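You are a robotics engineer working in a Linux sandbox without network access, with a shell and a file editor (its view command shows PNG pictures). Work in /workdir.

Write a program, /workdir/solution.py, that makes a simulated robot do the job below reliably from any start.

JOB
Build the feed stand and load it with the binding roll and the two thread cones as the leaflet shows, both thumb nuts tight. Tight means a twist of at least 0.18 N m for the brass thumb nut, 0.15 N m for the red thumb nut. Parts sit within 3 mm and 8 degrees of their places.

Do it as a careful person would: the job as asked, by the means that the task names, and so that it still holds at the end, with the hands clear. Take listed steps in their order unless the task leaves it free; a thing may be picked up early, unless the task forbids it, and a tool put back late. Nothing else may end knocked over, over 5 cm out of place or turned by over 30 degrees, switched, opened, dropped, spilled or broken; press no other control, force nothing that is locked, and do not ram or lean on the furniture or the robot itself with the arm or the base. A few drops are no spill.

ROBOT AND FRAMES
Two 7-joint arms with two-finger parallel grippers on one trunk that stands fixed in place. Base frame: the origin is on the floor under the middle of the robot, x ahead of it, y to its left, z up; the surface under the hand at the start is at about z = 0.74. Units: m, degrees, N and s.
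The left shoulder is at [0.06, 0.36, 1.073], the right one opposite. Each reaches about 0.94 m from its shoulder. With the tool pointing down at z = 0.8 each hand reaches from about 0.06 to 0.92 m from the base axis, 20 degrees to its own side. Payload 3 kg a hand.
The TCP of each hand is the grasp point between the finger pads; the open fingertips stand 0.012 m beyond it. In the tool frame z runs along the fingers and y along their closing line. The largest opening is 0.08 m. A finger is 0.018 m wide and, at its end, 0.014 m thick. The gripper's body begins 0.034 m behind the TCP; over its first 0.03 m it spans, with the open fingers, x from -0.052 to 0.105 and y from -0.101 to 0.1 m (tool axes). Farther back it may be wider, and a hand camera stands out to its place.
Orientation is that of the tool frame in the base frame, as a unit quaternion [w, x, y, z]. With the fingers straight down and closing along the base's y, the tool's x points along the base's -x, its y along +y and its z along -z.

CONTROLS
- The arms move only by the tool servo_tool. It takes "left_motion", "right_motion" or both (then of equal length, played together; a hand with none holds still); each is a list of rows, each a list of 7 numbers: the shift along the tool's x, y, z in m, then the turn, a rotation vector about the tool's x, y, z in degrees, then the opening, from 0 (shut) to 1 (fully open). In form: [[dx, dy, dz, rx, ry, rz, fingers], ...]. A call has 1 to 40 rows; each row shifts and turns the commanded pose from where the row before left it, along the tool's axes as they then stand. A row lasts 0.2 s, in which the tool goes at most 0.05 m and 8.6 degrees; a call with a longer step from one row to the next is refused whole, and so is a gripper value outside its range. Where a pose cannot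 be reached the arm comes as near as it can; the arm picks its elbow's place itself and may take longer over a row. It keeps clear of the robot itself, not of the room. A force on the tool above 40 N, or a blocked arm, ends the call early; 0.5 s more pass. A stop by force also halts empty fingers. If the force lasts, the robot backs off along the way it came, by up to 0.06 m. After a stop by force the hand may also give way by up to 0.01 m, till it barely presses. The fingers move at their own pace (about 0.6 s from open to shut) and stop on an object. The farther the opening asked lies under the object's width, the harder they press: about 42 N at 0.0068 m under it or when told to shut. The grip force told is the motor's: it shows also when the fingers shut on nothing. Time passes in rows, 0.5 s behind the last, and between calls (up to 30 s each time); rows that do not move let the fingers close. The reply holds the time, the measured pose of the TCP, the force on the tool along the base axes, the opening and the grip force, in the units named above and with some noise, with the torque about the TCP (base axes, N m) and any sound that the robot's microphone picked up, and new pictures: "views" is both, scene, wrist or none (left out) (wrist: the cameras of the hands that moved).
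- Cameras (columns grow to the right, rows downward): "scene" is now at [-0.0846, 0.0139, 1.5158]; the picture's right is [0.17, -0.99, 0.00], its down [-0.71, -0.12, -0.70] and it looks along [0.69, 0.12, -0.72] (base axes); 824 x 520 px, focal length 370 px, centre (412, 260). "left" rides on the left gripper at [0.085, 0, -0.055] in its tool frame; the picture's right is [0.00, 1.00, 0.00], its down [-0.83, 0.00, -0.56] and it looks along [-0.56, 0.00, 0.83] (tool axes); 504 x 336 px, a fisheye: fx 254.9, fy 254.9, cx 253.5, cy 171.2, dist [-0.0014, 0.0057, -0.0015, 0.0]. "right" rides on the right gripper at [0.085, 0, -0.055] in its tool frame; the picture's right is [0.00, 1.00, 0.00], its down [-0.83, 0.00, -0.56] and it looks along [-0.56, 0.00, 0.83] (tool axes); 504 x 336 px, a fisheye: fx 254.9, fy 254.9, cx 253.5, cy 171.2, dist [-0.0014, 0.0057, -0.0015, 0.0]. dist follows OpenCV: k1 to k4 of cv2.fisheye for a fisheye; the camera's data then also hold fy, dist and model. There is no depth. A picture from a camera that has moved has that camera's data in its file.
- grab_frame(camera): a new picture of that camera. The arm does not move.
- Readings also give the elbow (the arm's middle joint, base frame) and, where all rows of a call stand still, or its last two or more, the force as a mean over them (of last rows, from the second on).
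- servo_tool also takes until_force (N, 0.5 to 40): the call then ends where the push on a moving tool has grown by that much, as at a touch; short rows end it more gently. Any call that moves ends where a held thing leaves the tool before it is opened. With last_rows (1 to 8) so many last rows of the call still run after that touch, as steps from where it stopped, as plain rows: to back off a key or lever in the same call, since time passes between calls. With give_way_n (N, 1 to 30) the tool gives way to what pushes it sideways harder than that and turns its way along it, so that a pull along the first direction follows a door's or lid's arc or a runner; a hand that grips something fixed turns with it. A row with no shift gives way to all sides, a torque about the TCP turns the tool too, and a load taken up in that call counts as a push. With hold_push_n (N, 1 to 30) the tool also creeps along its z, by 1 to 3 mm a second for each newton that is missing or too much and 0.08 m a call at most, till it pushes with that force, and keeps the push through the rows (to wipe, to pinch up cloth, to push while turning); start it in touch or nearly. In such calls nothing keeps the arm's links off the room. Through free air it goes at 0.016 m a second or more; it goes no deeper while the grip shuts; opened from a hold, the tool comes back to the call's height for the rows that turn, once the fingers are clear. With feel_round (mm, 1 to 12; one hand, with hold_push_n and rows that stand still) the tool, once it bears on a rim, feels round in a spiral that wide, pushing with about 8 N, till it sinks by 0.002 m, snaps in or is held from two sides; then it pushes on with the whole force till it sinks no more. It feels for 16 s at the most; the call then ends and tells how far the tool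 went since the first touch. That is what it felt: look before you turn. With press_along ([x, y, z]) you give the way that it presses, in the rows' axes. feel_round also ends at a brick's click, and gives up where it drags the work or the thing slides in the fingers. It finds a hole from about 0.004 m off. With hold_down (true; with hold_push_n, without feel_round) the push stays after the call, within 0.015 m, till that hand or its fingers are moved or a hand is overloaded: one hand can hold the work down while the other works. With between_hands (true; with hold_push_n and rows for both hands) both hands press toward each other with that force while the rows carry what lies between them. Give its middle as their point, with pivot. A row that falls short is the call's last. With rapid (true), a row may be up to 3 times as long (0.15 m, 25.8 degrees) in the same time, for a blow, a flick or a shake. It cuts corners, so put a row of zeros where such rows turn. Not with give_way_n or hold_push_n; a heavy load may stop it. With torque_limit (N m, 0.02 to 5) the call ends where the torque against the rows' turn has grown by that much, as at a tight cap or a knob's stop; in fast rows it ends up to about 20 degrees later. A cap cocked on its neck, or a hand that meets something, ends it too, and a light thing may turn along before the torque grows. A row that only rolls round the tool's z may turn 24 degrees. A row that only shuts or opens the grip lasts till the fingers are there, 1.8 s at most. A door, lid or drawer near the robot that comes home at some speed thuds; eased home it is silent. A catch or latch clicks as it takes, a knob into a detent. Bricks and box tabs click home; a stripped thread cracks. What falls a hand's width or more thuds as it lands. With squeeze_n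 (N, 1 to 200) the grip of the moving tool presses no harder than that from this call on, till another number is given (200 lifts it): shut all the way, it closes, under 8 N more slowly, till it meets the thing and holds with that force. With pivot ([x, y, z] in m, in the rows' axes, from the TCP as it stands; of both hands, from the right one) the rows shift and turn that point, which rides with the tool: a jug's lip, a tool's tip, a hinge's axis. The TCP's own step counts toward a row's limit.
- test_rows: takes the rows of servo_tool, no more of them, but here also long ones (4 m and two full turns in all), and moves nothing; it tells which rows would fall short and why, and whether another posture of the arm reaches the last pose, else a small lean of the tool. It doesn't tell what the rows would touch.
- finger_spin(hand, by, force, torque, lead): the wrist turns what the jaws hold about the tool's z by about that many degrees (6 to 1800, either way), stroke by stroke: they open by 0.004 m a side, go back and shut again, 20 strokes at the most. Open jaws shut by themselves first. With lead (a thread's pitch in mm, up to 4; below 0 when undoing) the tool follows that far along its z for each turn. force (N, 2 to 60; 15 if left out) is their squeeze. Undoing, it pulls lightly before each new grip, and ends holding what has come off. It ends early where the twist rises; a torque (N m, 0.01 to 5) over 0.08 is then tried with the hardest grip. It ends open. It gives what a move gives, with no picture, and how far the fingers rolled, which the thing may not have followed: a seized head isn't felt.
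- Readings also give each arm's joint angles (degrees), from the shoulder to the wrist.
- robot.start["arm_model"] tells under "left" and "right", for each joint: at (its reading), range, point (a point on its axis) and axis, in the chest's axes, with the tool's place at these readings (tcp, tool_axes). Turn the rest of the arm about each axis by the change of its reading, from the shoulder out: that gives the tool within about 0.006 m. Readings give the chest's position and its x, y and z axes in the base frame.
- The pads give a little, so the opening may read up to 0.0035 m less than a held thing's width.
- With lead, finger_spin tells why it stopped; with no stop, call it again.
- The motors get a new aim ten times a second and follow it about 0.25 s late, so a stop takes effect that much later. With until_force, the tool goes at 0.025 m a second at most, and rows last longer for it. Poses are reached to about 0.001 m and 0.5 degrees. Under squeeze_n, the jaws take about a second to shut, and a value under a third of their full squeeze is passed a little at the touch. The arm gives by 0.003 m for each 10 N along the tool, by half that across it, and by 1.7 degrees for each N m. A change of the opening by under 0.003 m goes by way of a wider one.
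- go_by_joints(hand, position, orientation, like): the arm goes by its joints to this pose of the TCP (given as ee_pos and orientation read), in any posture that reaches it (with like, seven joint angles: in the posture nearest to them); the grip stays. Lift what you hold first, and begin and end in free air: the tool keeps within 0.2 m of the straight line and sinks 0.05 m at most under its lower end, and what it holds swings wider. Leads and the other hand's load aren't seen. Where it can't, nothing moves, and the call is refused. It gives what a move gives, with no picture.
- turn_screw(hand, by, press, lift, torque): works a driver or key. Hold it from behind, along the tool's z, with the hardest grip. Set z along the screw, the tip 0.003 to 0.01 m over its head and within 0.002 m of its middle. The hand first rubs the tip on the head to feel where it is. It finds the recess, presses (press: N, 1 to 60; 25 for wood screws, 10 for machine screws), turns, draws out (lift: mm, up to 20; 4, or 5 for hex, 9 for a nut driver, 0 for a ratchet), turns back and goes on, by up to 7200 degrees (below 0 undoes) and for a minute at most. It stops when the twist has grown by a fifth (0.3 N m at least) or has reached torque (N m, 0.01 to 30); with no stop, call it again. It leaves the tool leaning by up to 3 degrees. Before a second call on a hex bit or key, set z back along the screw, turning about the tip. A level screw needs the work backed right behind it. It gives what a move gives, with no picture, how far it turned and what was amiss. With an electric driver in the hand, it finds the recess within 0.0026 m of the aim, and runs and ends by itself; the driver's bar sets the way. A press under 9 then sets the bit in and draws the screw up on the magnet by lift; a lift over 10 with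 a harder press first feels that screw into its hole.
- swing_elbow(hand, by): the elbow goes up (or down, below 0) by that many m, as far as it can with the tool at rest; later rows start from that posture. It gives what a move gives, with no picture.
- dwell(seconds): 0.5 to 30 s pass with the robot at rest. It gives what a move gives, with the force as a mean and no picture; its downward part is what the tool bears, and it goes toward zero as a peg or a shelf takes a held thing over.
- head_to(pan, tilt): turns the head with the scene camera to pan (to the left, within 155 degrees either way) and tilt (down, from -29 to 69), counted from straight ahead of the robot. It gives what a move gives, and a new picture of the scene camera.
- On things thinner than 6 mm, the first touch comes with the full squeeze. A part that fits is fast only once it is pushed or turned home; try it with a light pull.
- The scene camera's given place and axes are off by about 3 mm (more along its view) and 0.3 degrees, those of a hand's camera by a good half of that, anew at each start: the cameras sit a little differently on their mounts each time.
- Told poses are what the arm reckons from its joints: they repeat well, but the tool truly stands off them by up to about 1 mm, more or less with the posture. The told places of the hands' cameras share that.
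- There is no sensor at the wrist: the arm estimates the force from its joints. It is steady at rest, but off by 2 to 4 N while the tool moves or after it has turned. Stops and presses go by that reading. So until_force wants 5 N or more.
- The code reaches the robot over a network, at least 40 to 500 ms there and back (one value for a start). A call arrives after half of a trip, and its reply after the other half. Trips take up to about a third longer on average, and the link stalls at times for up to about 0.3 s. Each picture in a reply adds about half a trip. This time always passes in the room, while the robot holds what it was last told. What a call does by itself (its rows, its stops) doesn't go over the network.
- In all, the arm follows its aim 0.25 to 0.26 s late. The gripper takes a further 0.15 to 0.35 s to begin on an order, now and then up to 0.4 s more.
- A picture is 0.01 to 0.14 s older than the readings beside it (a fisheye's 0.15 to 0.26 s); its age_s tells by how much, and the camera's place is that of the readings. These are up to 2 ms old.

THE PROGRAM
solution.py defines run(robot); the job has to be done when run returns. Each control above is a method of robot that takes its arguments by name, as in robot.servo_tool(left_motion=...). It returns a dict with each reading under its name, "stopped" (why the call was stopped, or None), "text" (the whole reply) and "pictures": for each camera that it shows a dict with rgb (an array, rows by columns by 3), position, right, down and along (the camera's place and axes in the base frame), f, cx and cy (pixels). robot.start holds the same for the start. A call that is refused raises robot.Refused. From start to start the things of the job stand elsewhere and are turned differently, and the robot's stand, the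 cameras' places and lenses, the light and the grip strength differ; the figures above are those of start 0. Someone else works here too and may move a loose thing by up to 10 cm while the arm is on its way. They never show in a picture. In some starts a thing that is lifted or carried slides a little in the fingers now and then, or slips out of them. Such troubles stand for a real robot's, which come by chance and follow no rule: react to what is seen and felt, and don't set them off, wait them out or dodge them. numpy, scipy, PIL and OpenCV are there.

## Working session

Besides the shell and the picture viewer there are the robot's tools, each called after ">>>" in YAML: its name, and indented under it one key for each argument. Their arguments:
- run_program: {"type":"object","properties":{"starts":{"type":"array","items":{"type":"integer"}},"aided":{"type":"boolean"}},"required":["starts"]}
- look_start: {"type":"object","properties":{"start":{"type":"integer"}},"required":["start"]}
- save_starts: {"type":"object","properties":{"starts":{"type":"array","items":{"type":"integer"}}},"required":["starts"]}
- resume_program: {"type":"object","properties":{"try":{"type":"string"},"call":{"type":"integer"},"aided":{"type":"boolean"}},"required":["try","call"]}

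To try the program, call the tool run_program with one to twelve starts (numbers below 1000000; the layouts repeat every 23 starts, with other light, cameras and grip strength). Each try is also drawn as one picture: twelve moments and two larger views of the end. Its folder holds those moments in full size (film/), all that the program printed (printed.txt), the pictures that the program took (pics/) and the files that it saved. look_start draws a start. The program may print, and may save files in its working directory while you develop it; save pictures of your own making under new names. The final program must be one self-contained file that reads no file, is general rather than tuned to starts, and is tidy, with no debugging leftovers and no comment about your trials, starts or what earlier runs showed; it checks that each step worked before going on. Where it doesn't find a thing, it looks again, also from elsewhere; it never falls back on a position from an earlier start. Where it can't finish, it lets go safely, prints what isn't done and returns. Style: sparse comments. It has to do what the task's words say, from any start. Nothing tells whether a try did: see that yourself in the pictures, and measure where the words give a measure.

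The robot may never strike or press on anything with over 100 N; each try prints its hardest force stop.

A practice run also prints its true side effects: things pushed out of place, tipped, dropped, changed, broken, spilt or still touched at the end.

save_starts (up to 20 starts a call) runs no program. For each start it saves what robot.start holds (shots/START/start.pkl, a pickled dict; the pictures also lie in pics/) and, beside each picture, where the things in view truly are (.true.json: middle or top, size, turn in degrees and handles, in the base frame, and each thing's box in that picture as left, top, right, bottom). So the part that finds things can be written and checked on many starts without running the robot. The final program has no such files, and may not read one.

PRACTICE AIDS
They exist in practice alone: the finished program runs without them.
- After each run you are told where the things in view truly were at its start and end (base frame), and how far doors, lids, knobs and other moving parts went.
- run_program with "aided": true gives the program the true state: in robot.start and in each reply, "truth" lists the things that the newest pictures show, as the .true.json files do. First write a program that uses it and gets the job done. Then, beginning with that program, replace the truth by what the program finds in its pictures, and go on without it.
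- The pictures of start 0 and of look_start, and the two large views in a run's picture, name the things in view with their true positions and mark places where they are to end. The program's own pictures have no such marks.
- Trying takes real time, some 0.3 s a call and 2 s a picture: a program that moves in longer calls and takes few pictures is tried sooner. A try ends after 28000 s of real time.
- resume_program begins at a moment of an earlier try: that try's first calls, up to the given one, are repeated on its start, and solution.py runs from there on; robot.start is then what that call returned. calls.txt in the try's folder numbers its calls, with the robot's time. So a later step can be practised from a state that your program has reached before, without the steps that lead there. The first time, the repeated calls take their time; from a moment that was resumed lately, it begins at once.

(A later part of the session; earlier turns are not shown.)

>>> run_program:
  starts: [0,2,3,4,7,8,10,12,13,15,17,20]
  aided: true

```text
start 0: the program ran to its end; ended at 2681 s after 902 calls; force stops 0; side effects: none; picture: runs/033_start0/film.png
truly, at the start (base frame, m): red felt washer middle [0.72, 0.292, 0.763], turned -90.0 degrees; white reel flange middle [0.78, 0.45, 0.759], turned 119.0 degrees; small binding roll middle [0.82, 0.298, 0.764], turned -90.0 degrees; yellow reel flange middle [0.615, 0.489, 0.76], turned 170.0 degrees; brake spring middle [0.653, 0.322, 0.769], turned -90.0 degrees; green guide roller middle [0.593, 0.295, 0.776], turned -90.0 degrees; spool pin middle [0.593, -0.155, 0.794], turned -90.0 degrees; spool plate middle [0.835, -0.168, 0.765], turned -90.0 degrees; orange foam pad middle [0.747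, -0.168, 0.765], turned -90.0 degrees; cone holder middle [0.838, -0.41, 0.755], turned -167.0 degrees; small black thread cone middle [0.921, -0.357, 0.785], turned -27.0 degrees; spool pin middle [0.593, -0.207, 0.794], turned -90.0 degrees; spool plate middle [0.835, -0.256, 0.765], turned -90.0 degrees; orange foam pad middle [0.747, -0.256, 0.765], turned -90.0 degrees; cone holder middle [0.819, -0.099, 0.772], turned 46.0 degrees; small red thread cone middle [0.665, -0.316, 0.797], turned 133.0 degrees
truly, at the end (base frame, m): white reel flange middle [0.693, 0.161, 0.775], turned -56.0 degrees; small binding roll middle [0.694, 0.16, 0.783], turned -179.0 degrees; yellow reel flange middle [0.693, 0.161, 0.804], turned 111.0 degrees; brake spring middle [0.694, 0.162, 0.821], turned 0.0 degrees; green guide roller middle [0.638, 0.091, 0.779], turned 169.0 degrees; spool pin middle [0.676, 0.039, 0.806], turned -90.0 degrees; spool plate middle [0.676, -0.059, 0.786], turned -40.0 degrees; orange foam pad middle [0.697, -0.013, 0.781], turned -20.0 degrees; cone holder middle [0.838, -0.41, 0.755], turned -167.0 degrees; small black thread cone middle [0.921, -0.357, 0.785], turned -27.0 degrees; spool pin middle [0.676, -0.059, 0.806], turned -109.0 degrees; spool plate middle [0.676, 0.039, 0.786], turned -30.0 degrees; orange foam pad middle [0.747, -0.256, 0.765], turned -90.0 degrees; cone holder middle [0.819, -0.099, 0.772], turned 46.0 degrees; small red thread cone middle [0.665, -0.316, 0.797], turned 133.0 degrees; square mast middle [0.74, -0.01, 0.854], turned -92.0 degrees
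Trying again: dropped.
Trying again: dropped.
Trying again: dropped.
Trying again: dropped.
Trying again: there is no way to take the pad.
Trying again: there is no way to take the pad.
Trying again: there is no way to take the pad.
Trying again: there is no way to take the pad.
Trying again: there is no way to take the pad.
Trying again: there is no way to take the pad.
Trying again: there is no way to take the pad.
Trying again: there is no way to take the pad.
Trying again: there is no way to take the pad.
Trying again: there is no way to take the pad.
Trying again: there is no way to take the pad.
Trying again: there is no way to take the pad.
SKIPPED pad
Trying again: there is no way to take the pad.
Trying again: there is no way to take the pad.
Trying again: there is no way to take the pad.
Trying again: there is no way to take the pad.
Trying again: there is no way to take the pad.
Trying again: there is no way to take the pad.
Trying again: there is no way to take the pad.
Trying again: there is no way to take the pad.
Trying again: there is no way to take the pad.
Trying again: there is no way to take the pad.
Trying again: there is no way to take the pad.
Trying again: there is no way to take the pad.
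Trying again: there is no way to take the pad.
SKIPPED pad
Trying again: dropped.
Trying again: dropped.
The feed stand is built and loaded, and both thumb nuts are tight.

start 2: the program ran to its end; ended at 2700 s after 861 calls; force stops 0; side effects: feed roller on the floor; picture: runs/033_start2/film.png
truly, at the start (base frame, m): red felt washer middle [0.72, 0.242, 0.763], turned -90.0 degrees; white reel flange middle [0.841, 0.456, 0.758], turned 81.0 degrees; small binding roll middle [0.82, 0.248, 0.764], turned -90.0 degrees; yellow reel flange middle [0.65, 0.388, 0.76], turned 5.0 degrees; brake spring middle [0.653, 0.272, 0.769], turned -90.0 degrees; green guide roller middle [0.593, 0.245, 0.776], turned -90.0 degrees; spool pin middle [0.593, -0.205, 0.794], turned -90.0 degrees; spool plate middle [0.835, -0.218, 0.765], turned -90.0 degrees; orange foam pad middle [0.747, -0.218, 0.765], turned -90.0 degrees; cone holder middle [0.597, -0.384, 0.772], turned 160.0 degrees; small black thread cone middle [0.563, -0.15, 0.797], turned 33.0 degrees; spool pin middle [0.593, -0.257, 0.794], turned -90.0 degrees; spool plate middle [0.835, -0.306, 0.765], turned -90.0 degrees; orange foam pad middle [0.747, -0.306, 0.765], turned -90.0 degrees; cone holder middle [0.597, -0.455, 0.76], turned -24.0 degrees; small red thread cone middle [0.697, -0.471, 0.785], turned -172.0 degrees
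truly, at the end (base frame, m): 
Trying again: dropped.
Trying again: the roller is not to be found.
SKIPPED roller
Trying again: dropped.
Trying again: dropped.
Trying again: there is no way to take the brass nut.
Trying again: there is no way to take the brass nut.
Trying again: there is no way to take the brass nut.
Trying again: there is no way to take the brass nut.
Trying again: there is no way to take the brass nut.
Trying again: there is no way to take the brass nut.
Trying again: there is no way to take the brass nut.
Trying again: there is no way to take the brass nut.
Trying again: there is no way to take the brass nut.
Trying again: there is no way to take the brass nut.
Trying again: there is no way to take the brass nut.
SKIPPED brass nut
Trying again: dropped.
Trying again: dropped.
Trying again: dropped.
Trying again: dropped.
Trying again: there is no way to take the guide.
Trying again: the guide would not go to its place.
Trying again: the guide would not go to its place.
Trying again: the guide does not sit in its place.
The feed stand is built and loaded, and both thumb nuts are tight.

start 3: the program ran to its end; ended at 1494 s after 593 calls; force stops 0; side effects: none; picture: runs/033_start3/film.png
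truly, at the start (base frame, m): red felt washer middle [0.72, 0.342, 0.763], turned -90.0 degrees; white reel flange middle [0.837, 0.508, 0.759], turned 53.0 degrees; small binding roll middle [0.82, 0.348, 0.764], turned -90.0 degrees; yellow reel flange middle [0.657, 0.512, 0.76], turned 2.0 degrees; brake spring middle [0.653, 0.372, 0.769], turned -90.0 degrees; green guide roller middle [0.593, 0.345, 0.776], turned -90.0 degrees; spool pin middle [0.593, -0.105, 0.794], turned -90.0 degrees; spool plate middle [0.835, -0.118, 0.765], turned -90.0 degrees; orange foam pad middle [0.747, -0.118, 0.765], turned -90.0 degrees; cone holder middle [0.908, -0.141, 0.76], turned 142.0 degrees; small black thread cone middle [0.837, -0.357, 0.785], turned -101.0 degrees; spool pin middle [0.593, -0.157, 0.794], turned -90.0 degrees; spool plate middle [0.835, -0.206, 0.765], turned -90.0 degrees; orange foam pad middle [0.747, -0.206, 0.765], turned -90.0 degrees; cone holder middle [0.688, -0.311, 0.772], turned 178.0 degrees; small red thread cone middle [0.76, -0.288, 0.797], turned -90.0 degrees
truly, at the end (base frame, m): white reel flange middle [0.695, 0.21, 0.775], turned 40.0 degrees; small binding roll middle [0.695, 0.21, 0.783], turned -117.0 degrees; yellow reel flange middle [0.695, 0.21, 0.804], turned 1.0 degrees; brake spring middle [0.683, 0.252, 0.807], turned -90.0 degrees; green guide roller middle [0.639, 0.14, 0.779], turned 110.0 degrees; spool plate middle [0.677, 0.088, 0.786], turned -15.0 degrees; orange foam pad middle [0.677, 0.088, 0.789], turned 0.0 degrees; cone holder middle [0.677, -0.01, 0.813], turned -99.0 degrees; small black thread cone middle [0.677, 0.087, 0.838], turned -170.0 degrees; spool pin middle [0.677, -0.01,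 0.806], turned -90.0 degrees; spool plate middle [0.677, -0.01, 0.786], turned 130.0 degrees; orange foam pad middle [0.677, -0.01, 0.789], turned 130.0 degrees; small red thread cone middle [0.677, -0.01, 0.838], turned -86.0 degrees; square mast middle [0.739, 0.039, 0.855], turned -90.0 degrees; thread guide arm middle [0.708, 0.039, 0.925], turned -90.0 degrees; brass thumb nut middle [0.535, 0.391, 0.754], turned -145.0 degrees
Trying again: dropped.
Trying again: the white flange slipped out of the fingers.
Trying again: there is no way to take the yellow flange.
Trying again: dropped.
Trying again: the spring is not to be found.
SKIPPED spring
Trying again: dropped.
Trying again: dropped.
Trying again: dropped.
Trying again: the holder slipped out of the fingers.
Trying again: the red cone slipped out of the fingers.
Trying again: dropped.
Trying again: dropped.
The feed stand is built and loaded, and both thumb nuts are tight.

start 4: the program ran to its end; ended at 3174 s after 983 calls; force stops 0; side effects: feed mast nut on the floor; picture: runs/033_start4/film.png
truly, at the start (base frame, m): red felt washer middle [0.72, 0.342, 0.763], turned -90.0 degrees; white reel flange middle [0.8, 0.472, 0.759], turned -90.0 degrees; small binding roll middle [0.82, 0.348, 0.764], turned -90.0 degrees; yellow reel flange middle [0.63, 0.522, 0.76], turned 142.0 degrees; brake spring middle [0.653, 0.372, 0.769], turned -90.0 degrees; green guide roller middle [0.593, 0.345, 0.776], turned -90.0 degrees; spool pin middle [0.593, -0.105, 0.794], turned -90.0 degrees; spool plate middle [0.835, -0.118, 0.765], turned -90.0 degrees; orange foam pad middle [0.747, -0.118, 0.765], turned -90.0 degrees; cone holder middle [0.928, -0.145, 0.76], turned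 105.0 degrees; small black thread cone middle [0.661, -0.359, 0.785], turned 105.0 degrees; spool pin middle [0.593, -0.157, 0.794], turned -90.0 degrees; spool plate middle [0.835, -0.206, 0.765], turned -90.0 degrees; orange foam pad middle [0.747, -0.206, 0.765], turned -90.0 degrees; cone holder middle [0.563, -0.209, 0.772], turned 61.0 degrees; small red thread cone middle [0.761, -0.359, 0.785], turned 80.0 degrees
truly, at the end (base frame, m): white reel flange middle [0.693, 0.21, 0.775], turned 158.0 degrees; small binding roll middle [0.692, 0.21, 0.783], turned 138.0 degrees; yellow reel flange middle [0.693, 0.21, 0.804], turned 143.0 degrees; brake spring middle [0.692, 0.21, 0.821], turned 18.0 degrees; green guide roller middle [0.638, 0.14, 0.779], turned -99.0 degrees; spool pin middle [0.676, 0.088, 0.806], turned -92.0 degrees; spool plate middle [0.676, -0.01, 0.786], turned 51.0 degrees; orange foam pad middle [0.694, 0.037, 0.781], turned -22.0 degrees; cone holder middle [0.928, -0.145, 0.76], turned 105.0 degrees; small black thread cone middle [0.661, -0.359, 0.785], turned 105.0 degrees; spool pin middle [0.676, -0.01, 0.806], turned -105.0 degrees; spool plate middle [0.676, 0.089, 0.786], turned 29.0 degrees; orange foam pad middle [0.747, -0.206, 0.765], turned -90.0 degrees; cone holder middle [0.563, -0.209, 0.772], turned 61.0 degrees; small red thread cone middle [0.761, -0.359, 0.785], turned 80.0 degrees; square mast middle [0.74, 0.039, 0.854], turned -90.0 degrees
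Trying again: dropped.
Trying again: dropped.
Trying again: dropped.
Trying again: the pin slipped out of the fingers.
Trying again: dropped.
Trying again: there is no way to take the pad.
Trying again: there is no way to take the pad.
Trying again: there is no way to take the pad.
Trying again: there is no way to take the pad.
Trying again: there is no way to take the pad.
Trying again: there is no way to take the pad.
Trying again: there is no way to take the pad.
Trying again: there is no way to take the pad.
Trying again: there is no way to take the pad.
Trying again: there is no way to take the pad.
Trying again: there is no way to take the pad.
Trying again: there is no way to take the pad.
SKIPPED pad
Trying again: there is no way to take the pad.
Trying again: there is no way to take the pad.
Trying again: there is no way to take the pad.
Trying again: there is no way to take the pad.
Trying again: there is no way to take the pad.
Trying again: there is no way to take the pad.
Trying again: there is no way to take the pad.
Trying again: there is no way to take the pad.
Trying again: there is no way to take the pad.
Trying again: there is no way to take the pad.
Trying again: there is no way to take the pad.
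Trying again: there is no way to take the pad.
Trying again: there is no way to take the pad.
SKIPPED pad
Trying again: dropped.
Trying again: there is no way to take the guide.
Trying again: the guide would not go to its place.
Trying again: there is no way to take the guide.
Trying again: dropped.
Trying again: the red nut is not to be found.
SKIPPED red nut
The feed stand is built and loaded, and both thumb nuts are tight.

start 7: the program ran to its end; ended at 3085 s after 908 calls; force stops 0; side effects: none; picture: runs/033_start7/film.png
truly, at the start (base frame, m): red felt washer middle [0.72, 0.292, 0.763], turned -90.0 degrees; white reel flange middle [0.805, 0.449, 0.759], turned 67.0 degrees; small binding roll middle [0.82, 0.298, 0.764], turned -90.0 degrees; yellow reel flange middle [0.593, 0.453, 0.76], turned 45.0 degrees; brake spring middle [0.653, 0.322, 0.769], turned -90.0 degrees; green guide roller middle [0.593, 0.295, 0.776], turned -90.0 degrees; spool pin middle [0.593, -0.155, 0.794], turned -90.0 degrees; spool plate middle [0.835, -0.168, 0.765], turned -90.0 degrees; orange foam pad middle [0.747, -0.168, 0.765], turned -90.0 degrees; cone holder middle [0.933, -0.265, 0.76], turned -166.0 degrees; small black thread cone middle [0.912, -0.2, 0.785], turned 96.0 degrees; spool pin middle [0.593, -0.207, 0.794], turned -90.0 degrees; spool plate middle [0.835, -0.256, 0.765], turned -90.0 degrees; orange foam pad middle [0.747, -0.256, 0.765], turned -90.0 degrees; cone holder middle [0.776, -0.334, 0.772], turned -138.0 degrees; small red thread cone middle [0.697, -0.421, 0.785], turned -52.0 degrees
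truly, at the end (base frame, m): white reel flange middle [0.694, 0.161, 0.775], turned -38.0 degrees; small binding roll middle [0.694, 0.16, 0.783], turned -81.0 degrees; yellow reel flange middle [0.694, 0.16, 0.804], turned 45.0 degrees; brake spring middle [0.693, 0.16, 0.821], turned -112.0 degrees; green guide roller middle [0.638, 0.09, 0.779], turned -179.0 degrees; spool pin middle [0.676, 0.039, 0.806], turned -93.0 degrees; spool plate middle [0.676, -0.06, 0.786], turned 20.0 degrees; orange foam pad middle [0.696, -0.013, 0.781], turned -24.0 degrees; cone holder middle [0.933, -0.265, 0.76], turned -166.0 degrees; small black thread cone middle [0.912, -0.2, 0.785], turned 96.0 degrees; spool pin middle [0.677, -0.06, 0.806], turned -90.0 degrees; spool plate middle [0.676, 0.038, 0.786], turned -80.0 degrees; orange foam pad middle [0.747, -0.256, 0.765], turned -90.0 degrees; cone holder middle [0.776, -0.334, 0.772], turned -138.0 degrees; small red thread cone middle [0.697, -0.421, 0.785], turned -52.0 degrees; square mast middle [0.74, -0.01, 0.854], turned -93.0 degrees
Trying again: dropped.
Trying again: there is no way to take the white flange.
Trying again: dropped.
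Trying again: dropped.
Trying again: dropped.
Trying again: there is no way to take the pad.
Trying again: there is no way to take the pad.
Trying again: there is no way to take the pad.
Trying again: there is no way to take the pad.
Trying again: there is no way to take the pad.
Trying again: there is no way to take the pad.
Trying again: there is no way to take the pad.
Trying again: there is no way to take the pad.
Trying again: there is no way to take the pad.
Trying again: there is no way to take the pad.
Trying again: there is no way to take the pad.
Trying again: there is no way to take the pad.
SKIPPED pad
Trying again: there is no way to take the pad.
Trying again: there is no way to take the pad.
Trying again: there is no way to take the pad.
Trying again: there is no way to take the pad.
Trying again: there is no way to take the pad.
Trying again: there is no way to take the pad.
Trying again: there is no way to take the pad.
Trying again: there is no way to take the pad.
Trying again: there is no way to take the pad.
Trying again: there is no way to take the pad.
Trying again: there is no way to take the pad.
Trying again: there is no way to take the pad.
Trying again: there is no way to take the pad.
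SKIPPED pad
Trying again: dropped.
Trying again: dropped.
The feed stand is built and loaded, and both thumb nuts are tight.

start 8: the program ran to its end; ended at 3170 s after 938 calls; force stops 0; side effects: none; picture: runs/033_start8/film.png
truly, at the start (base frame, m): red felt washer middle [0.72, 0.292, 0.763], turned -90.0 degrees; white reel flange middle [0.887, 0.474, 0.759], turned 36.0 degrees; small binding roll middle [0.82, 0.298, 0.764], turned -90.0 degrees; yellow reel flange middle [0.726, 0.473, 0.76], turned -88.0 degrees; brake spring middle [0.653, 0.322, 0.769], turned -90.0 degrees; green guide roller middle [0.593, 0.295, 0.776], turned -90.0 degrees; spool pin middle [0.593, -0.155, 0.794], turned -90.0 degrees; spool plate middle [0.835, -0.168, 0.765], turned -90.0 degrees; orange foam pad middle [0.747, -0.168, 0.765], turned -90.0 degrees; cone holder middle [0.839, -0.029, 0.772], turned 113.0 degrees; small black thread cone middle [0.594, -0.262, 0.797], turned -53.0 degrees; spool pin middle [0.593, -0.207, 0.794], turned -90.0 degrees; spool plate middle [0.835, -0.256, 0.765], turned -90.0 degrees; orange foam pad middle [0.747, -0.256, 0.765], turned -90.0 degrees; cone holder middle [0.802, -0.338, 0.772], turned -43.0 degrees; small red thread cone middle [0.75, -0.416, 0.785], turned -2.0 degrees
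truly, at the end (base frame, m): white reel flange middle [0.694, 0.16, 0.775], turned -84.0 degrees; small binding roll middle [0.693, 0.159, 0.783], turned 150.0 degrees; yellow reel flange middle [0.694, 0.16, 0.804], turned -88.0 degrees; brake spring middle [0.695, 0.16, 0.821], turned 18.0 degrees; green guide roller middle [0.638, 0.09, 0.779], turned 159.0 degrees; spool pin middle [0.676, 0.038, 0.806], turned -90.0 degrees; spool plate middle [0.676, -0.06, 0.786], turned -7.0 degrees; orange foam pad middle [0.698, -0.016, 0.782], turned -16.0 degrees; cone holder middle [0.665, -0.179, 0.772], turned -117.0 degrees; small black thread cone middle [0.594, -0.262, 0.797], turned -53.0 degrees; spool pin middle [0.677, -0.06, 0.806], turned -142.0 degrees; spool plate middle [0.676, 0.038, 0.786], turned -30.0 degrees; orange foam pad middle [0.747, -0.256, 0.765], turned -90.0 degrees; cone holder middle [0.802, -0.338, 0.772], turned -43.0 degrees; small red thread cone middle [0.75, -0.416, 0.785], turned -2.0 degrees; square mast middle [0.741, -0.011, 0.854], turned -91.0 degrees
Trying again: dropped.
Trying again: dropped.
Trying again: dropped.
Trying again: dropped.
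Trying again: there is no way to take the pad.
Trying again: there is no way to take the pad.
Trying again: there is no way to take the pad.
Trying again: there is no way to take the pad.
Trying again: there is no way to take the pad.
Trying again: there is no way to take the pad.
Trying again: there is no way to take the pad.
Trying again: there is no way to take the pad.
Trying again: there is no way to take the pad.
Trying again: there is no way to take the pad.
Trying again: there is no way to take the pad.
Trying again: there is no way to take the pad.
SKIPPED pad
Trying again: there is no way to take the pad.
Trying again: there is no way to take the pad.
Trying again: there is no way to take the pad.
Trying again: there is no way to take the pad.
Trying again: there is no way to take the pad.
Trying again: there is no way to take the pad.
Trying again: there is no way to take the pad.
Trying again: there is no way to take the pad.
Trying again: there is no way to take the pad.
Trying again: there is no way to take the pad.
Trying again: there is no way to take the pad.
Trying again: there is no way to take the pad.
Trying again: there is no way to take the pad.
SKIPPED pad
Trying again: dropped.
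Trying again: dropped.
The feed stand is built and loaded, and both thumb nuts are tight.

start 10: the program ran to its end; ended at 2972 s after 749 calls; force stops 0; side effects: none; picture: runs/033_start10/film.png
truly, at the start (base frame, m): red felt washer middle [0.72, 0.242, 0.763], turned -90.0 degrees; white reel flange middle [0.832, 0.461, 0.758], turned -153.0 degrees; small binding roll middle [0.82, 0.248, 0.764], turned -90.0 degrees; yellow reel flange middle [0.609, 0.391, 0.76], turned 144.0 degrees; brake spring middle [0.653, 0.272, 0.769], turned -90.0 degrees; green guide roller middle [0.593, 0.245, 0.776], turned -90.0 degrees; spool pin middle [0.593, -0.205, 0.794], turned -90.0 degrees; spool plate middle [0.835, -0.218, 0.765], turned -90.0 degrees; orange foam pad middle [0.747, -0.218, 0.765], turned -90.0 degrees; cone holder middle [0.755, -0.451, 0.76], turned -60.0 degrees; small black thread cone middle [0.674, -0.425, 0.797], turned -39.0 degrees; spool pin middle [0.593, -0.257, 0.794], turned -90.0 degrees; spool plate middle [0.835, -0.306, 0.765], turned -90.0 degrees; orange foam pad middle [0.747, -0.306, 0.765], turned -90.0 degrees; cone holder middle [0.583, -0.426, 0.772], turned -140.0 degrees; small red thread cone middle [0.942, -0.354, 0.785], turned -13.0 degrees
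truly, at the end (base frame, m): white reel flange middle [0.694, 0.11, 0.775], turned 178.0 degrees; small binding roll middle [0.694, 0.109, 0.783], turned -97.0 degrees; yellow reel flange middle [0.695, 0.11, 0.804], turned 146.0 degrees; brake spring middle [0.684, 0.152, 0.807], turned -82.0 degrees; green guide roller middle [0.639, 0.04, 0.779], turned -100.0 degrees; spool pin middle [0.677, -0.012, 0.806], turned -90.0 degrees; spool plate middle [0.677, -0.11, 0.786], turned 40.0 degrees; orange foam pad middle [0.696, -0.062, 0.781], turned -13.0 degrees; cone holder middle [0.755, -0.451, 0.76], turned -60.0 degrees; small black thread cone middle [0.674, -0.425, 0.797], turned -39.0 degrees; spool pin middle [0.677, -0.11, 0.806], turned -90.0 degrees; spool plate middle [0.677, -0.012, 0.786], turned 70.0 degrees; orange foam pad middle [0.747, -0.306, 0.765], turned -90.0 degrees; cone holder middle [0.583, -0.426, 0.772], turned -140.0 degrees; small red thread cone middle [0.942, -0.354, 0.785], turned -13.0 degrees; square mast middle [0.741, -0.061, 0.854], turned -90.0 degrees
Trying again: dropped.
Trying again: dropped.
Trying again: the spring is not to be found.
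SKIPPED spring
Trying again: dropped.
Trying again: dropped.
Trying again: there is no way to take the pad.
Trying again: there is no way to take the pad.
Trying again: there is no way to take the pad.
Trying again: there is no way to take the pad.
Trying again: there is no way to take the pad.
Trying again: there is no way to take the pad.
Trying again: there is no way to take the pad.
Trying again: there is no way to take the pad.
Trying again: there is no way to take the pad.
Trying again: there is no way to take the pad.
Trying again: there is no way to take the pad.
Trying again: there is no way to take the pad.
SKIPPED pad
Trying again: there is no way to take the pad.
Trying again: there is no way to take the pad.
Trying again: there is no way to take the pad.
Trying again: there is no way to take the pad.
Trying again: there is no way to take the pad.
Trying again: there is no way to take the pad.
Trying again: there is no way to take the pad.
Trying again: there is no way to take the pad.
Trying again: there is no way to take the pad.
Trying again: there is no way to take the pad.
Trying again: there is no way to take the pad.
Trying again: there is no way to take the pad.
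Trying again: there is no way to take the pad.
SKIPPED pad
Trying again: dropped.
Trying again: there is no way to take the guide.
Trying again: there is no way to take the guide.
Trying again: there is no way to take the guide.
Trying again: there is no way to take the guide.
Trying again: there is no way to take the guide.
Trying again: there is no way to take the guide.
Trying again: there is no way to take the guide.
Trying again: there is no way to take the guide.
Trying again: there is no way to take the guide.
Trying again: there is no way to take the guide.
Trying again: there is no way to take the guide.
Trying again: there is no way to take the guide.
SKIPPED guide
The feed stand is built and loaded, and both thumb nuts are tight.

start 12: the program ran to its end; ended at 2608 s after 777 calls; force stops 0; side effects: none; picture: runs/033_start12/film.png
truly, at the start (base frame, m): red felt washer middle [0.72, 0.292, 0.763], turned -90.0 degrees; white reel flange middle [0.876, 0.431, 0.759], turned -178.0 degrees; small binding roll middle [0.82, 0.298, 0.764], turned -90.0 degrees; yellow reel flange middle [0.605, 0.484, 0.76], turned -35.0 degrees; brake spring middle [0.653, 0.322, 0.769], turned -90.0 degrees; green guide roller middle [0.593, 0.295, 0.776], turned -90.0 degrees; spool pin middle [0.593, -0.155, 0.794], turned -90.0 degrees; spool plate middle [0.835, -0.168, 0.765], turned -90.0 degrees; orange foam pad middle [0.747, -0.168, 0.765], turned -90.0 degrees; cone holder middle [0.555, -0.049, 0.772], turned 39.0 degrees; small black thread cone middle [0.606, -0.351, 0.797], turned -65.0 degrees; spool pin middle [0.593, -0.207, 0.794], turned -90.0 degrees; spool plate middle [0.835, -0.256, 0.765], turned -90.0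 degrees; orange foam pad middle [0.747, -0.256, 0.765], turned -90.0 degrees; cone holder middle [0.938, -0.362, 0.76], turned -137.0 degrees; small red thread cone middle [0.751, -0.411, 0.785], turned 125.0 degrees
truly, at the end (base frame, m): red felt washer middle [0.695, 0.16, 0.766], turned 150.0 degrees; white reel flange middle [0.781, 0.293, 0.784], turned 102.0 degrees; small binding roll middle [0.82, 0.298, 0.764], turned -90.0 degrees; yellow reel flange middle [0.605, 0.484, 0.76], turned -35.0 degrees; brake spring middle [0.653, 0.322, 0.769], turned -90.0 degrees; green guide roller middle [0.639, 0.09, 0.779], turned 110.0 degrees; spool pin middle [0.677, 0.038, 0.806], turned -90.0 degrees; spool plate middle [0.677, -0.06, 0.786], turned 10.0 degrees; orange foam pad middle [0.697, -0.014, 0.781], turned -23.0 degrees; cone holder middle [0.555, -0.049, 0.772], turned 39.0 degrees; small black thread cone middle [0.606, -0.351, 0.797], turned -65.0 degrees; spool pin middle [0.677, -0.06, 0.806], turned -90.0 degrees; spool plate middle [0.677, 0.038, 0.786], turned -80.0 degrees; orange foam pad middle [0.747, -0.256, 0.765], turned -90.0 degrees; cone holder middle [0.938, -0.362, 0.76], turned -137.0 degrees; small red thread cone middle [0.751, -0.411, 0.785], turned 125.0 degrees
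Trying again: dropped.
Trying again: the roll is not to be found.
SKIPPED white flange
Trying again: dropped.
Trying again: dropped.
Trying again: there is no way to take the pad.
Trying again: there is no way to take the pad.
Trying again: there is no way to take the pad.
Trying again: there is no way to take the pad.
Trying again: there is no way to take the pad.
Trying again: there is no way to take the pad.
Trying again: there is no way to take the pad.
Trying again: there is no way to take the pad.
Trying again: there is no way to take the pad.
Trying again: there is no way to take the pad.
Trying again: there is no way to take the pad.
Trying again: there is no way to take the pad.
SKIPPED pad
Trying again: there is no way to take the pad.
Trying again: there is no way to take the pad.
Trying again: there is no way to take the pad.
Trying again: there is no way to take the pad.
Trying again: there is no way to take the pad.
Trying again: there is no way to take the pad.
Trying again: there is no way to take the pad.
Trying again: there is no way to take the pad.
Trying again: there is no way to take the pad.
Trying again: there is no way to take the pad.
Trying again: there is no way to take the pad.
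Trying again: there is no way to take the pad.
Trying again: there is no way to take the pad.
SKIPPED pad
Trying again: dropped.
Trying again: dropped.
The feed stand is built and loaded, and both thumb nuts are tight.

start 13: the program ran to its end; ended at 1758 s after 714 calls; force stops 0; side effects: none; picture: runs/033_start13/film.png
truly, at the start (base frame, m): red felt washer middle [0.72, 0.292, 0.763], turned -90.0 degrees; white reel flange middle [0.785, 0.475, 0.759], turned -88.0 degrees; small binding roll middle [0.82, 0.298, 0.764], turned -90.0 degrees; yellow reel flange middle [0.609, 0.506, 0.759], turned 55.0 degrees; brake spring middle [0.653, 0.322, 0.769], turned -90.0 degrees; green guide roller middle [0.593, 0.295, 0.776], turned -90.0 degrees; spool pin middle [0.593, -0.155, 0.794], turned -90.0 degrees; spool plate middle [0.835, -0.168, 0.765], turned -90.0 degrees; orange foam pad middle [0.747, -0.168, 0.765], turned -90.0 degrees; cone holder middle [0.904, -0.202, 0.765], turned 9.0 degrees; small black thread cone middle [0.609, -0.363, 0.797], turned 115.0 degrees; spool pin middle [0.593, -0.207, 0.794], turned -90.0 degrees; spool plate middle [0.835, -0.256, 0.765], turned -90.0 degrees; orange foam pad middle [0.747, -0.256, 0.765], turned -90.0 degrees; cone holder middle [0.819, -0.418, 0.76], turned 62.0 degrees; small red thread cone middle [0.793, -0.334, 0.797], turned 10.0 degrees
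truly, at the end (base frame, m): white reel flange middle [0.695, 0.16, 0.775], turned -178.0 degrees; small binding roll middle [0.694, 0.16, 0.783], turned 166.0 degrees; yellow reel flange middle [0.614, 0.478, 0.76], turned 33.0 degrees; brake spring middle [0.653, 0.322, 0.769], turned -90.0 degrees; green guide roller middle [0.639, 0.09, 0.779], turned -180.0 degrees; spool pin middle [0.677, 0.038, 0.806], turned -90.0 degrees; spool plate middle [0.677, -0.06, 0.786], turned -121.0 degrees; orange foam pad middle [0.677, -0.06, 0.789], turned -29.0 degrees; cone holder middle [0.677, 0.038, 0.813], turned 115.0 degrees; small black thread cone middle [0.676, 0.037, 0.838], turned 115.0 degrees; spool plate middle [0.677, 0.038, 0.786], turned -53.0 degrees; orange foam pad middle [0.677, 0.038, 0.789], turned -70.0 degrees; cone holder middle [0.677, -0.06, 0.813], turned 42.0 degrees; small red thread cone middle [0.678, -0.061, 0.838], turned 120.0 degrees; square mast middle [0.741, -0.011, 0.854], turned -93.0 degrees; thread guide arm middle [0.71, -0.009, 0.925], turned -93.0 degrees
Trying again: dropped.
Trying again: dropped.
Trying again: no clear way for the left arm.
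Trying again: no clear way for the left arm.
Trying again: no clear way for the left arm.
Trying again: no clear way for the left arm.
Trying again: no clear way for the left arm.
Trying again: no clear way for the left arm.
Trying again: no clear way for the left arm.
Trying again: no clear way for the left arm.
Trying again: no clear way for the left arm.
Trying again: no clear way for the left arm.
Trying again: no clear way for the left arm.
Trying again: no clear way for the left arm.
SKIPPED yellow flange
Trying again: dropped.
Trying again: dropped.
Trying again: the pin does not sit in its place.
Trying again: the fingers met something at the pad.
Trying again: the fingers met something at the pad.
Trying again: the fingers missed the pin.
Trying again: the fingers missed the pin.
Trying again: the fingers missed the pin.
Trying again: the pin does not sit in its place.
Trying again: dropped.
Trying again: dropped.
Trying again: there is no way to take the holder.
Trying again: dropped.
Trying again: the red nut would not go to its place.
The feed stand is built and loaded, and both thumb nuts are tight.

start 15: the program ran to its end; ended at 1695 s after 717 calls; force stops 0; side effects: none; picture: runs/033_start15/film.png
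truly, at the start (base frame, m): red felt washer middle [0.72, 0.292, 0.763], turned -90.0 degrees; white reel flange middle [0.786, 0.465, 0.759], turned 1.0 degrees; small binding roll middle [0.82, 0.298, 0.764], turned -90.0 degrees; yellow reel flange middle [0.635, 0.447, 0.76], turned 77.0 degrees; brake spring middle [0.653, 0.322, 0.769], turned -90.0 degrees; green guide roller middle [0.593, 0.295, 0.776], turned -90.0 degrees; spool pin middle [0.593, -0.155, 0.794], turned -90.0 degrees; spool plate middle [0.835, -0.168, 0.765], turned -90.0 degrees; orange foam pad middle [0.747, -0.168, 0.765], turned -90.0 degrees; cone holder middle [0.585, -0.023, 0.772], turned 85.0 degrees; small black thread cone middle [0.568, -0.372, 0.797], turned -145.0 degrees; spool pin middle [0.593, -0.207, 0.794], turned -90.0 degrees; spool plate middle [0.835, -0.256, 0.765], turned -90.0 degrees; orange foam pad middle [0.747, -0.256, 0.765], turned -90.0 degrees; cone holder middle [0.92, -0.386, 0.755], turned -96.0 degrees; small red thread cone middle [0.667, -0.191, 0.797], turned 35.0 degrees
truly, at the end (base frame, m): white reel flange middle [0.694, 0.16, 0.775], turned -70.0 degrees; small binding roll middle [0.694, 0.161, 0.783], turned 178.0 degrees; yellow reel flange middle [0.694, 0.161, 0.804], turned 78.0 degrees; brake spring middle [0.694, 0.16, 0.821], turned -98.0 degrees; green guide roller middle [0.638, 0.091, 0.779], turned -96.0 degrees; spool plate middle [0.677, -0.06, 0.786], turned 0.0 degrees; orange foam pad middle [0.677, 0.038, 0.789], turned -60.0 degrees; small black thread cone middle [0.677, 0.037, 0.838], turned 102.0 degrees; spool plate middle [0.676, 0.038, 0.786], turned -30.0 degrees; orange foam pad middle [0.677,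 -0.06, 0.789], turned 10.0 degrees; small red thread cone middle [0.676, -0.061, 0.838], turned 35.0 degrees; square mast middle [0.739, -0.01, 0.855], turned -90.0 degrees; thread guide arm middle [0.707, -0.01, 0.925], turned -90.0 degrees; brass thumb nut middle [0.694, 0.16, 0.836], turned -119.0 degrees; red thumb nut middle [0.737, -0.01, 0.944], turned -130.0 degrees; door lever middle [0.389, 0.616, 1.021], turned to -0.0 degrees (shut 0.0, open 40.0)
truly, parts that move: door lever turns from 0 (shut) to 40 (open) degrees: -0 at the start, -0 to -0 on the way, -0 at the end
Trying again: dropped.
Trying again: dropped.
Trying again: dropped.
Trying again: dropped.
Trying again: dropped.
Trying again: dropped.
Trying again: the base is not where it was.
Trying again: dropped.
Trying again: the guide does not sit in its place.
The feed stand is built and loaded, and both thumb nuts are tight.

start 17: the program ran to its end; ended at 2089 s after 652 calls; force stops 0; side effects: none; picture: runs/033_start17/film.png
truly, at the start (base frame, m): red felt washer middle [0.72, 0.292, 0.763], turned -90.0 degrees; white reel flange middle [0.836, 0.506, 0.758], turned 150.0 degrees; small binding roll middle [0.82, 0.298, 0.764], turned -90.0 degrees; yellow reel flange middle [0.653, 0.422, 0.76], turned -90.0 degrees; brake spring middle [0.653, 0.322, 0.769], turned -90.0 degrees; green guide roller middle [0.593, 0.295, 0.776], turned -90.0 degrees; spool pin middle [0.593, -0.155, 0.794], turned -90.0 degrees; spool plate middle [0.835, -0.168, 0.765], turned -90.0 degrees; orange foam pad middle [0.747, -0.168, 0.765], turned -90.0 degrees; cone holder middle [0.677, -0.266, 0.772], turned -7.0 degrees; small black thread cone middle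 [0.922, -0.301, 0.785], turned 53.0 degrees; spool pin middle [0.593, -0.207, 0.794], turned -90.0 degrees; spool plate middle [0.835, -0.256, 0.765], turned -90.0 degrees; orange foam pad middle [0.747, -0.256, 0.765], turned -90.0 degrees; cone holder middle [0.61, -0.352, 0.772], turned 7.0 degrees; small red thread cone middle [0.781, -0.424, 0.785], turned 131.0 degrees
truly, at the end (base frame, m): white reel flange middle [0.695, 0.16, 0.775], turned -81.0 degrees; small binding roll middle [0.695, 0.16, 0.783], turned -88.0 degrees; yellow reel flange middle [0.695, 0.16, 0.804], turned -89.0 degrees; brake spring middle [0.653, 0.322, 0.769], turned -90.0 degrees; green guide roller middle [0.639, 0.09, 0.779], turned -49.0 degrees; spool pin middle [0.677, 0.038, 0.806], turned -89.0 degrees; spool plate middle [0.677, -0.06, 0.786], turned -25.0 degrees; orange foam pad middle [0.677, 0.038, 0.789], turned 0.0 degrees; cone holder middle [0.678, 0.037, 0.813], turned -107.0 degrees; small black thread cone middle [0.989, -0.365, 0.785], turned 51.0 degrees; spool plate middle [0.677, 0.038, 0.786], turned 60.0 degrees; orange foam pad middle [0.677, -0.06, 0.789], turned 5.0 degrees; small red thread cone middle [0.677, -0.06, 0.838], turned 131.0 degrees; square mast middle [0.575, 0.16, 0.758], turned 137.0 degrees; thread guide arm middle [0.833, 0.182, 0.773], turned -90.0 degrees; brass thumb nut middle [0.691, 0.517, 0.747], turned -21.0 degrees
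Trying again: dropped.
Trying again: dropped.
Trying again: the spring is not to be found.
SKIPPED spring
Trying again: dropped.
Trying again: dropped.
Trying again: there is no way to take the black cone.
Trying again: there is no way to take the black cone.
Trying again: there is no way to take the black cone.
Trying again: there is no way to take the black cone.
Trying again: there is no way to take the black cone.
Trying again: there is no way to take the black cone.
Trying again: there is no way to take the black cone.
Trying again: there is no way to take the black cone.
Trying again: there is no way to take the black cone.
Trying again: there is no way to take the black cone.
Trying again: there is no way to take the black cone.
SKIPPED black cone
Trying again: there is no way to take the mast.
Trying again: there is no way to take the mast.
Trying again: there is no way to take the mast.
Trying again: there is no way to take the mast.
Trying again: there is no way to take the mast.
Trying again: there is no way to take the mast.
Trying again: there is no way to take the mast.
Trying again: there is no way to take the mast.
Trying again: there is no way to take the mast.
SKIPPED mast
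The feed stand is built and loaded, and both thumb nuts are tight.

start 20: the program ran to its end; ended at 3432 s after 802 calls; force stops 0; side effects: none; picture: runs/033_start20/film.png
truly, at the start (base frame, m): red felt washer middle [0.72, 0.242, 0.763], turned -90.0 degrees; white reel flange middle [0.84, 0.444, 0.759], turned 100.0 degrees; small binding roll middle [0.82, 0.248, 0.764], turned -90.0 degrees; yellow reel flange middle [0.612, 0.413, 0.76], turned -100.0 degrees; brake spring middle [0.653, 0.272, 0.769], turned -90.0 degrees; green guide roller middle [0.593, 0.245, 0.776], turned -90.0 degrees; spool pin middle [0.593, -0.205, 0.794], turned -90.0 degrees; spool plate middle [0.835, -0.218, 0.765], turned -90.0 degrees; orange foam pad middle [0.747, -0.218, 0.765], turned -90.0 degrees; cone holder middle [0.814, -0.113, 0.772], turned -3.0 degrees; small black thread cone middle [0.655, -0.207, 0.797], turned -20.0 degrees; spool pin middle [0.593, -0.257, 0.794], turned -90.0 degrees; spool plate middle [0.835, -0.306, 0.765], turned -90.0 degrees; orange foam pad middle [0.747, -0.306, 0.765], turned -90.0 degrees; cone holder middle [0.927, -0.372, 0.76], turned -63.0 degrees; small red thread cone middle [0.894, -0.472, 0.785], turned -12.0 degrees
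truly, at the end (base frame, m): white reel flange middle [0.694, 0.11, 0.775], turned -90.0 degrees; small binding roll middle [0.694, 0.109, 0.783], turned -150.0 degrees; yellow reel flange middle [0.694, 0.11, 0.804], turned -120.0 degrees; brake spring middle [0.681, 0.158, 0.807], turned 158.0 degrees; green guide roller middle [0.638, 0.04, 0.779], turned 169.0 degrees; spool plate middle [0.835, -0.218, 0.765], turned -90.0 degrees; orange foam pad middle [0.677, -0.012, 0.789], turned -100.0 degrees; small black thread cone middle [0.677, -0.013, 0.838], turned -19.0 degrees; spool pin middle [0.573, -0.05, 0.794], turned -61.0 degrees; spool plate middle [0.677, -0.012, 0.786], turned 39.0 degrees; orange foam pad middle [0.747, -0.306, 0.765], turned -89.0 degrees; cone holder middle [0.927, -0.372, 0.76], turned -63.0 degrees; small red thread cone middle [0.894, -0.472, 0.785], turned -12.0 degrees; square mast middle [0.741, -0.061, 0.854], turned -91.0 degrees; thread guide arm middle [0.711, -0.061, 0.925], turned -91.0 degrees; brass thumb nut middle [0.583, 0.017, 0.759], turned 167.0 degrees
Trying again: dropped.
Trying again: dropped.
Trying again: the spring is not to be found.
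SKIPPED spring
Trying again: dropped.
Trying again: dropped.
Trying again: there is no way to take the plate.
Trying again: there is no way to take the plate.
SKIPPED pin
Trying again: dropped.
Trying again: dropped.
Trying again: dropped.
The feed stand is built and loaded, and both thumb nuts are tight.
```

```bash
cd /workdir
show(){ echo == $1 $2; awk -v n="$2" '$0~"FORCED DROP "n{f=1} f{print} $0~"SKIPPED "n{f=0}' runs/033_start$1/log.txt | cut -c1-150 | head -$3; }; show 0 pad 12; show 3 spring 14; show 17 spring 12; show 13 "yellow flange" 10; show 17 "black cone" 10; show 2 "brass nut" 12;  show 12 "white flange" 12; show 10 guide 9
```

```text
== 0 pad
 349   788 FORCED DROP pad [693.8, -13.9, 895.8]
 349   788 TROUBLE dropped
 353   796   host base [0.5, -0.1, 0.3] [0.0, 0.0, -0.1] share 0.81 at [694.2, 61.2, 752.0] t0.1
 353   796   host pin [-0.1, -0.7, -0.0] [0.5, -0.1, 0.0] share 0.88 at [675.9, 38.5, 763.8] t0.2
 353   796   onpost pad [0.0, 0.0, 2.0] t0.2 score 0.10 share 0.23 TRUE-est [21.1, -51.5, -10.0] tilt 34
 358   812 found pad 0.92 [695.2, -15.6, 777.9] t32 False
 358   812 PLAN pad none
 358   812 TROUBLE there is no way to take the pad
 363   828   host base [0.1, 0.8, -0.3] [-0.0, 0.0, 0.4] share 0.83 at [694.3, 62.0, 751.8] t0.1
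 363   828   host pin [-0.3, 0.1, -0.0] [-0.1, -0.2, -0.0] share 0.84 at [676.2, 39.2, 763.6] t0.3
 363   828   onpost pad [0.0, 0.0, 2.2] t0.3 score 0.10 share 0.25 TRUE-est [20.9, -52.2, -9.8] tilt 34
 368   843 found pad 0.61 [695.3, -15.4, 778.4] t33 False
== 3 spring
 151   372 FORCED DROP spring [684.7, 249.9, 892.3]
 151   372 TROUBLE dropped
 154   377   host base [-0.6, 0.4, 0.5] [-0.0, -0.0, -0.1] share 0.86 at [695.5, 110.0, 751.6] t0.2
 154   377   onpost spring [0.0, 0.2, 4.4] t0.2 score 0.47 share 0.23 TRUE-est [-12.0, 41.8, -18.1] tilt 0
 157   387 found spring 0.0
 163   417 found spring 0.0
 170   462 found spring 0.0
 176   510 found spring 0.0
 182   555 found spring 0.0
 182   555 TROUBLE the spring is not to be found
 184   580 SKIPPED spring
== 17 spring
 135   326 FORCED DROP spring [652.8, 323.2, 841.4]
 135   326 TROUBLE dropped
 142   343 found spring 0.0
 148   366 found spring 0.0
 156   394 found spring 0.0
 162   421 found spring 0.0
 168   450 found spring 0.0
 168   450 TROUBLE the spring is not to be found
 170   462 SKIPPED spring
== 13 yellow flange
 115   290 FORCED DROP yellow flange [617.2, 480.2, 907.2]
 115   290 TROUBLE dropped
 120   302 TROUBLE no clear way for the left arm
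 123   306 TROUBLE no clear way for the left arm
 126   310 TROUBLE no clear way for the left arm
 129   315 TROUBLE no clear way for the left arm
 132   319 TROUBLE no clear way for the left arm
 135   324 TROUBLE no clear way for the left arm
 138   328 TROUBLE no clear way for the left arm
 141   332 TROUBLE no clear way for the left arm
== 17 black cone
== 2 brass nut
 176   508 FORCED DROP brass nut [632.8, 163.7, 893.5]
 176   508 TROUBLE dropped
 183   530 found brass nut 0.9 [740.1, 78.5, 779.5] t89 False
 183   530 PLAN brass nut brass nut left cost 20.1 pitch 77 from [740.0, 78.0, 780.0] to [590.0, 327.0, 768.0]
 184   566   inspect brass nut [-1.3, -6.9, -11.6] [1.1, -1.3, 163.5] score 0.00 share -0.02 
 187   577 found brass nut 0.68 [677.3, 516.5, 755.5] t89 False
 191   605 found brass nut 0.52 [661.6, 516.8, 755.5] t89 False
 191   605 PLAN brass nut none
 191   605 TROUBLE there is no way to take the brass nut
 196   647 found brass nut 0.75 [660.2, 532.3, 755.5] t89 False
 196   647 PLAN brass nut none
 196   647 TROUBLE there is no way to take the brass nut
== 12 white flange
  73   208 FORCED DROP white flange [780.8, 290.2, 893.1]
  73   208 TROUBLE dropped
  77   220 gone roll
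  78   224 found white flange 1.1 [780.7, 291.0, 778.4] t179 False
  81   240 found roll 0.0
  86   264 found roll 0.0
  93   294 found roll 0.0
  99   326 found roll 0.0
 105   358 found roll 0.0
 105   358 TROUBLE the roll is not to be found
 107   369 SKIPPED white flange
== 10 guide
 613  2002 FORCED DROP guide [861.9, 131.3, 859.0]
 613  2002 TROUBLE dropped
 618  2020 found guide 0.72 [852.1, 132.6, 772.6] t179 False
 622  2041 found guide 0.69 [852.3, 132.7, 752.0] t0 False
 622  2041 PLAN guide none
 622  2041 TROUBLE there is no way to take the guide
 627  2069 found guide 0.67 [715.6, 177.0, 764.0] t0 False
 631  2088 found guide 0.69 [716.0, 176.2, 764.0] t0 False
 631  2088 PLAN guide none
```

```bash
cd /workdir; grep -n "black cone\|PLAN mast\|found mast" runs/033_start17/log.txt | cut -c1-150 | head -24; echo; awk '$1>=112 && $1<=123' runs/033_start13/log.txt | cut -c1-150; echo; awk '/FORCED DROP plate/{f=1} f{print} /SKIPPED pin/{f=0}' runs/033_start20/log.txt | grep -v "inspect\|hold \|host \|AIM\|touch\|entry\|down" | cut -c1-130 | head -50
```

```text
1:   0     0 DROPS {'roller': [None], 'spring': [None], 'brass nut': [None], 'pin': [None], 'black cone': [None], 'mast': [None], 'guide': [None]}
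14:  27    78 found mast 0.83 [844.7, -338.2, 752.2] t0 True
15:  27    78 found black cone 0.94 [921.7, -302.0, 740.4] t0 False
197: 314   760 PLAN black cone mast right cost 0.9 pitch 0 from [845.0, -338.0, 752.0] to [575.0, 60.0, 752.0]
204: 328   792 found mast 0.88 [590.3, -142.2, 758.0] t89 False
205: 328   792 PLAN black cone black cone right cost 2.5 pitch 25 from [922.0, -302.0, 740.0] 
206: 329   802   inspect black cone [-0.1, 0.5, -0.4] [-0.1, -0.1, 0.2] score 0.86 share 0.18 TRUE-est [-0.1, 0.1, 0.0] tilt 0
207: 330   805   inspect black cone [0.1, -0.0, -0.1] [-0.1, -0.0, 0.1] score 0.45 share 0.05 TRUE-est [66.9, -64.0, 0.1] tilt 0
208: 335   822 found black cone 0.95 [989.4, -365.5, 740.0] t0 False
209: 335   822 PLAN black cone none
210: 335   822 TROUBLE there is no way to take the black cone
211: 340   841 found black cone 0.68 [989.3, -365.2, 740.0] t0 False
212: 347   871 found black cone 0.67 [989.6, -365.2, 740.0] t0 False
213: 347   871 PLAN black cone none
214: 347   871 TROUBLE there is no way to take the black cone
215: 353   906 found black cone 0.67 [989.2, -365.3, 740.0] t0 False
216: 360   935 found black cone 0.66 [989.5, -365.3, 740.0] t0 False
217: 360   935 PLAN black cone none
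218: 360   935 TROUBLE there is no way to take the black cone
219: 366   969 found black cone 0.67 [989.0, -365.3, 740.0] t0 False
220: 373   998 found black cone 0.67 [989.4, -365.2, 740.0] t0 False
221: 373   998 PLAN black cone none
222: 373   998 TROUBLE there is no way to take the black cone
223: 379  1036 found black cone 0.67 [989.3, -365.2, 740.0] t0 False

 114   288 SOUND ['heard: thud']
 115   290 FORCED DROP yellow flange [617.2, 480.2, 907.2]
 115   290 TROUBLE dropped
 120   302 TROUBLE no clear way for the left arm
 123   306 TROUBLE no clear way for the left arm

 217   735 FORCED DROP plate [716.8, -86.6, 893.6]
 217   735 TROUBLE dropped
 222   751 found plate 0.0
 227   773 found plate 0.56 [712.8, -89.5, 779.1] t32 False
 233   803 found plate 0.6 [712.9, -90.0, 778.5] t32 False
 233   803 PLAN plate pin right cost 0.1 pitch 0 from [677.0, -111.0, 763.0] to [574.0, -51.0, 752.0]
 238   839   grip w 7.3 (8.0) F [0.4, 1.2, 0.3] 22.0
 245   854 PLAN pin plate left cost 3.4 pitch 9 from [713.0, -90.0, 779.0] to [594.0, 339.0, 752.0]
 251   884 found plate 0.0
 256   906 found plate 0.26 [712.8, -89.7, 779.3] t30 False
 262   937 found plate 0.3 [712.9, -89.8, 778.5] t31 False
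 268   973 found plate 0.3 [712.8, -90.0, 777.9] t31 False
 274  1009 found plate 0.25 [713.2, -89.9, 776.9] t30 False
 274  1009 PLAN pin plate left cost 3.4 pitch 9 from [713.0, -90.0, 777.0] to [594.0, 339.0, 752.0]
 280  1053 found plate 0.0
 286  1079 found plate 0.25 [712.8, -89.3, 779.6] t30 False
 292  1112 found plate 0.29 [713.0, -89.7, 778.9] t31 False
 298  1153 found plate 0.5 [741.4, 129.2, 756.8] t13 False
 304  1195 found plate 0.24 [712.9, -89.7, 777.6] t31 False
 304  1195 PLAN pin plate left cost 3.4 pitch 9 from [713.0, -90.0, 778.0] to [594.0, 339.0, 752.0]
 311  1245 found plate 0.0
 316  1269 found plate 0.25 [712.7, -89.4, 779.2] t31 False
 322  1303 found plate 0.29 [712.9, -89.8, 779.0] t31 False
 328  1344 found plate 0.29 [712.6, -89.7, 778.6] t31 False
 334  1385 found plate 0.25 [712.9, -89.8, 777.5] t30 False
 334  1385 PLAN pin plate left cost 3.4 pitch 9 from [713.0, -90.0, 778.0] to [594.0, 339.0, 752.0]
 341  1434 found plate 0.0
 346  1458 found plate 0.25 [712.9, -89.5, 779.0] t30 False
 352  1488 found plate 0.3 [713.1, -89.7, 778.4] t30 False
 358  1526 found plate 0.5 [739.8, 124.3, 758.0] t17 False
 364  1563 found plate 0.25 [713.1, -90.0, 777.0] t30 False
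 364  1563 PLAN pin plate left cost 4.2 pitch 9 from [713.0, -90.0, 777.0] to [594.0, 339.0, 752.0]
 372  1607 found plate 0.0
 377  1629 found plate 0.26 [712.8, -89.7, 778.8] t31 False
 383  1660 found plate 0.29 [713.1, -89.8, 779.0] t30 False
 390  1698 found plate 0.29 [712.7, -90.0, 778.1] t31 False
 396  1736 found plate 0.25 [712.9, -89.9, 777.4] t31 False
 396  1736 PLAN pin plate left cost 3.3 pitch 9 from [713.0, -90.0, 777.0] to [594.0, 339.0, 752.0]
 403  1780 found plate 0.0
 409  1803 found plate 0.25 [712.9, -89.5, 779.1] t30 False
 415  1832 found plate 0.3 [713.1, -89.8, 778.6] t30 False
 421  1869 found plate 0.29 [712.7, -89.8, 778.4] t31 False
 427  1908 found plate 0.25 [713.0, -89.7, 777.7] t30 False
 427  1908 PLAN pin plate left cost 3.3 pitch 9 from [713.0, -90.0, 778.0] to [594.0, 339.0, 752.0]
 435  1954 found plate 0.0
 440  1977 found plate 0.26 [712.7, -89.2, 779.0] t31 False
 446  2008 found plate 0.3 [713.0, -89.6, 778.6] t30 False
 452  2043 found plate 0.3 [712.7, -89.7, 778.8] t31 False
 458  2079 found plate 0.25 [713.1, -89.8, 777.4] t30 False
 458  2079 PLAN pin plate left cost 3.4 pitch 9 from [713.0, -90.0, 777.0] to [594.0, 339.0, 752.0]
```

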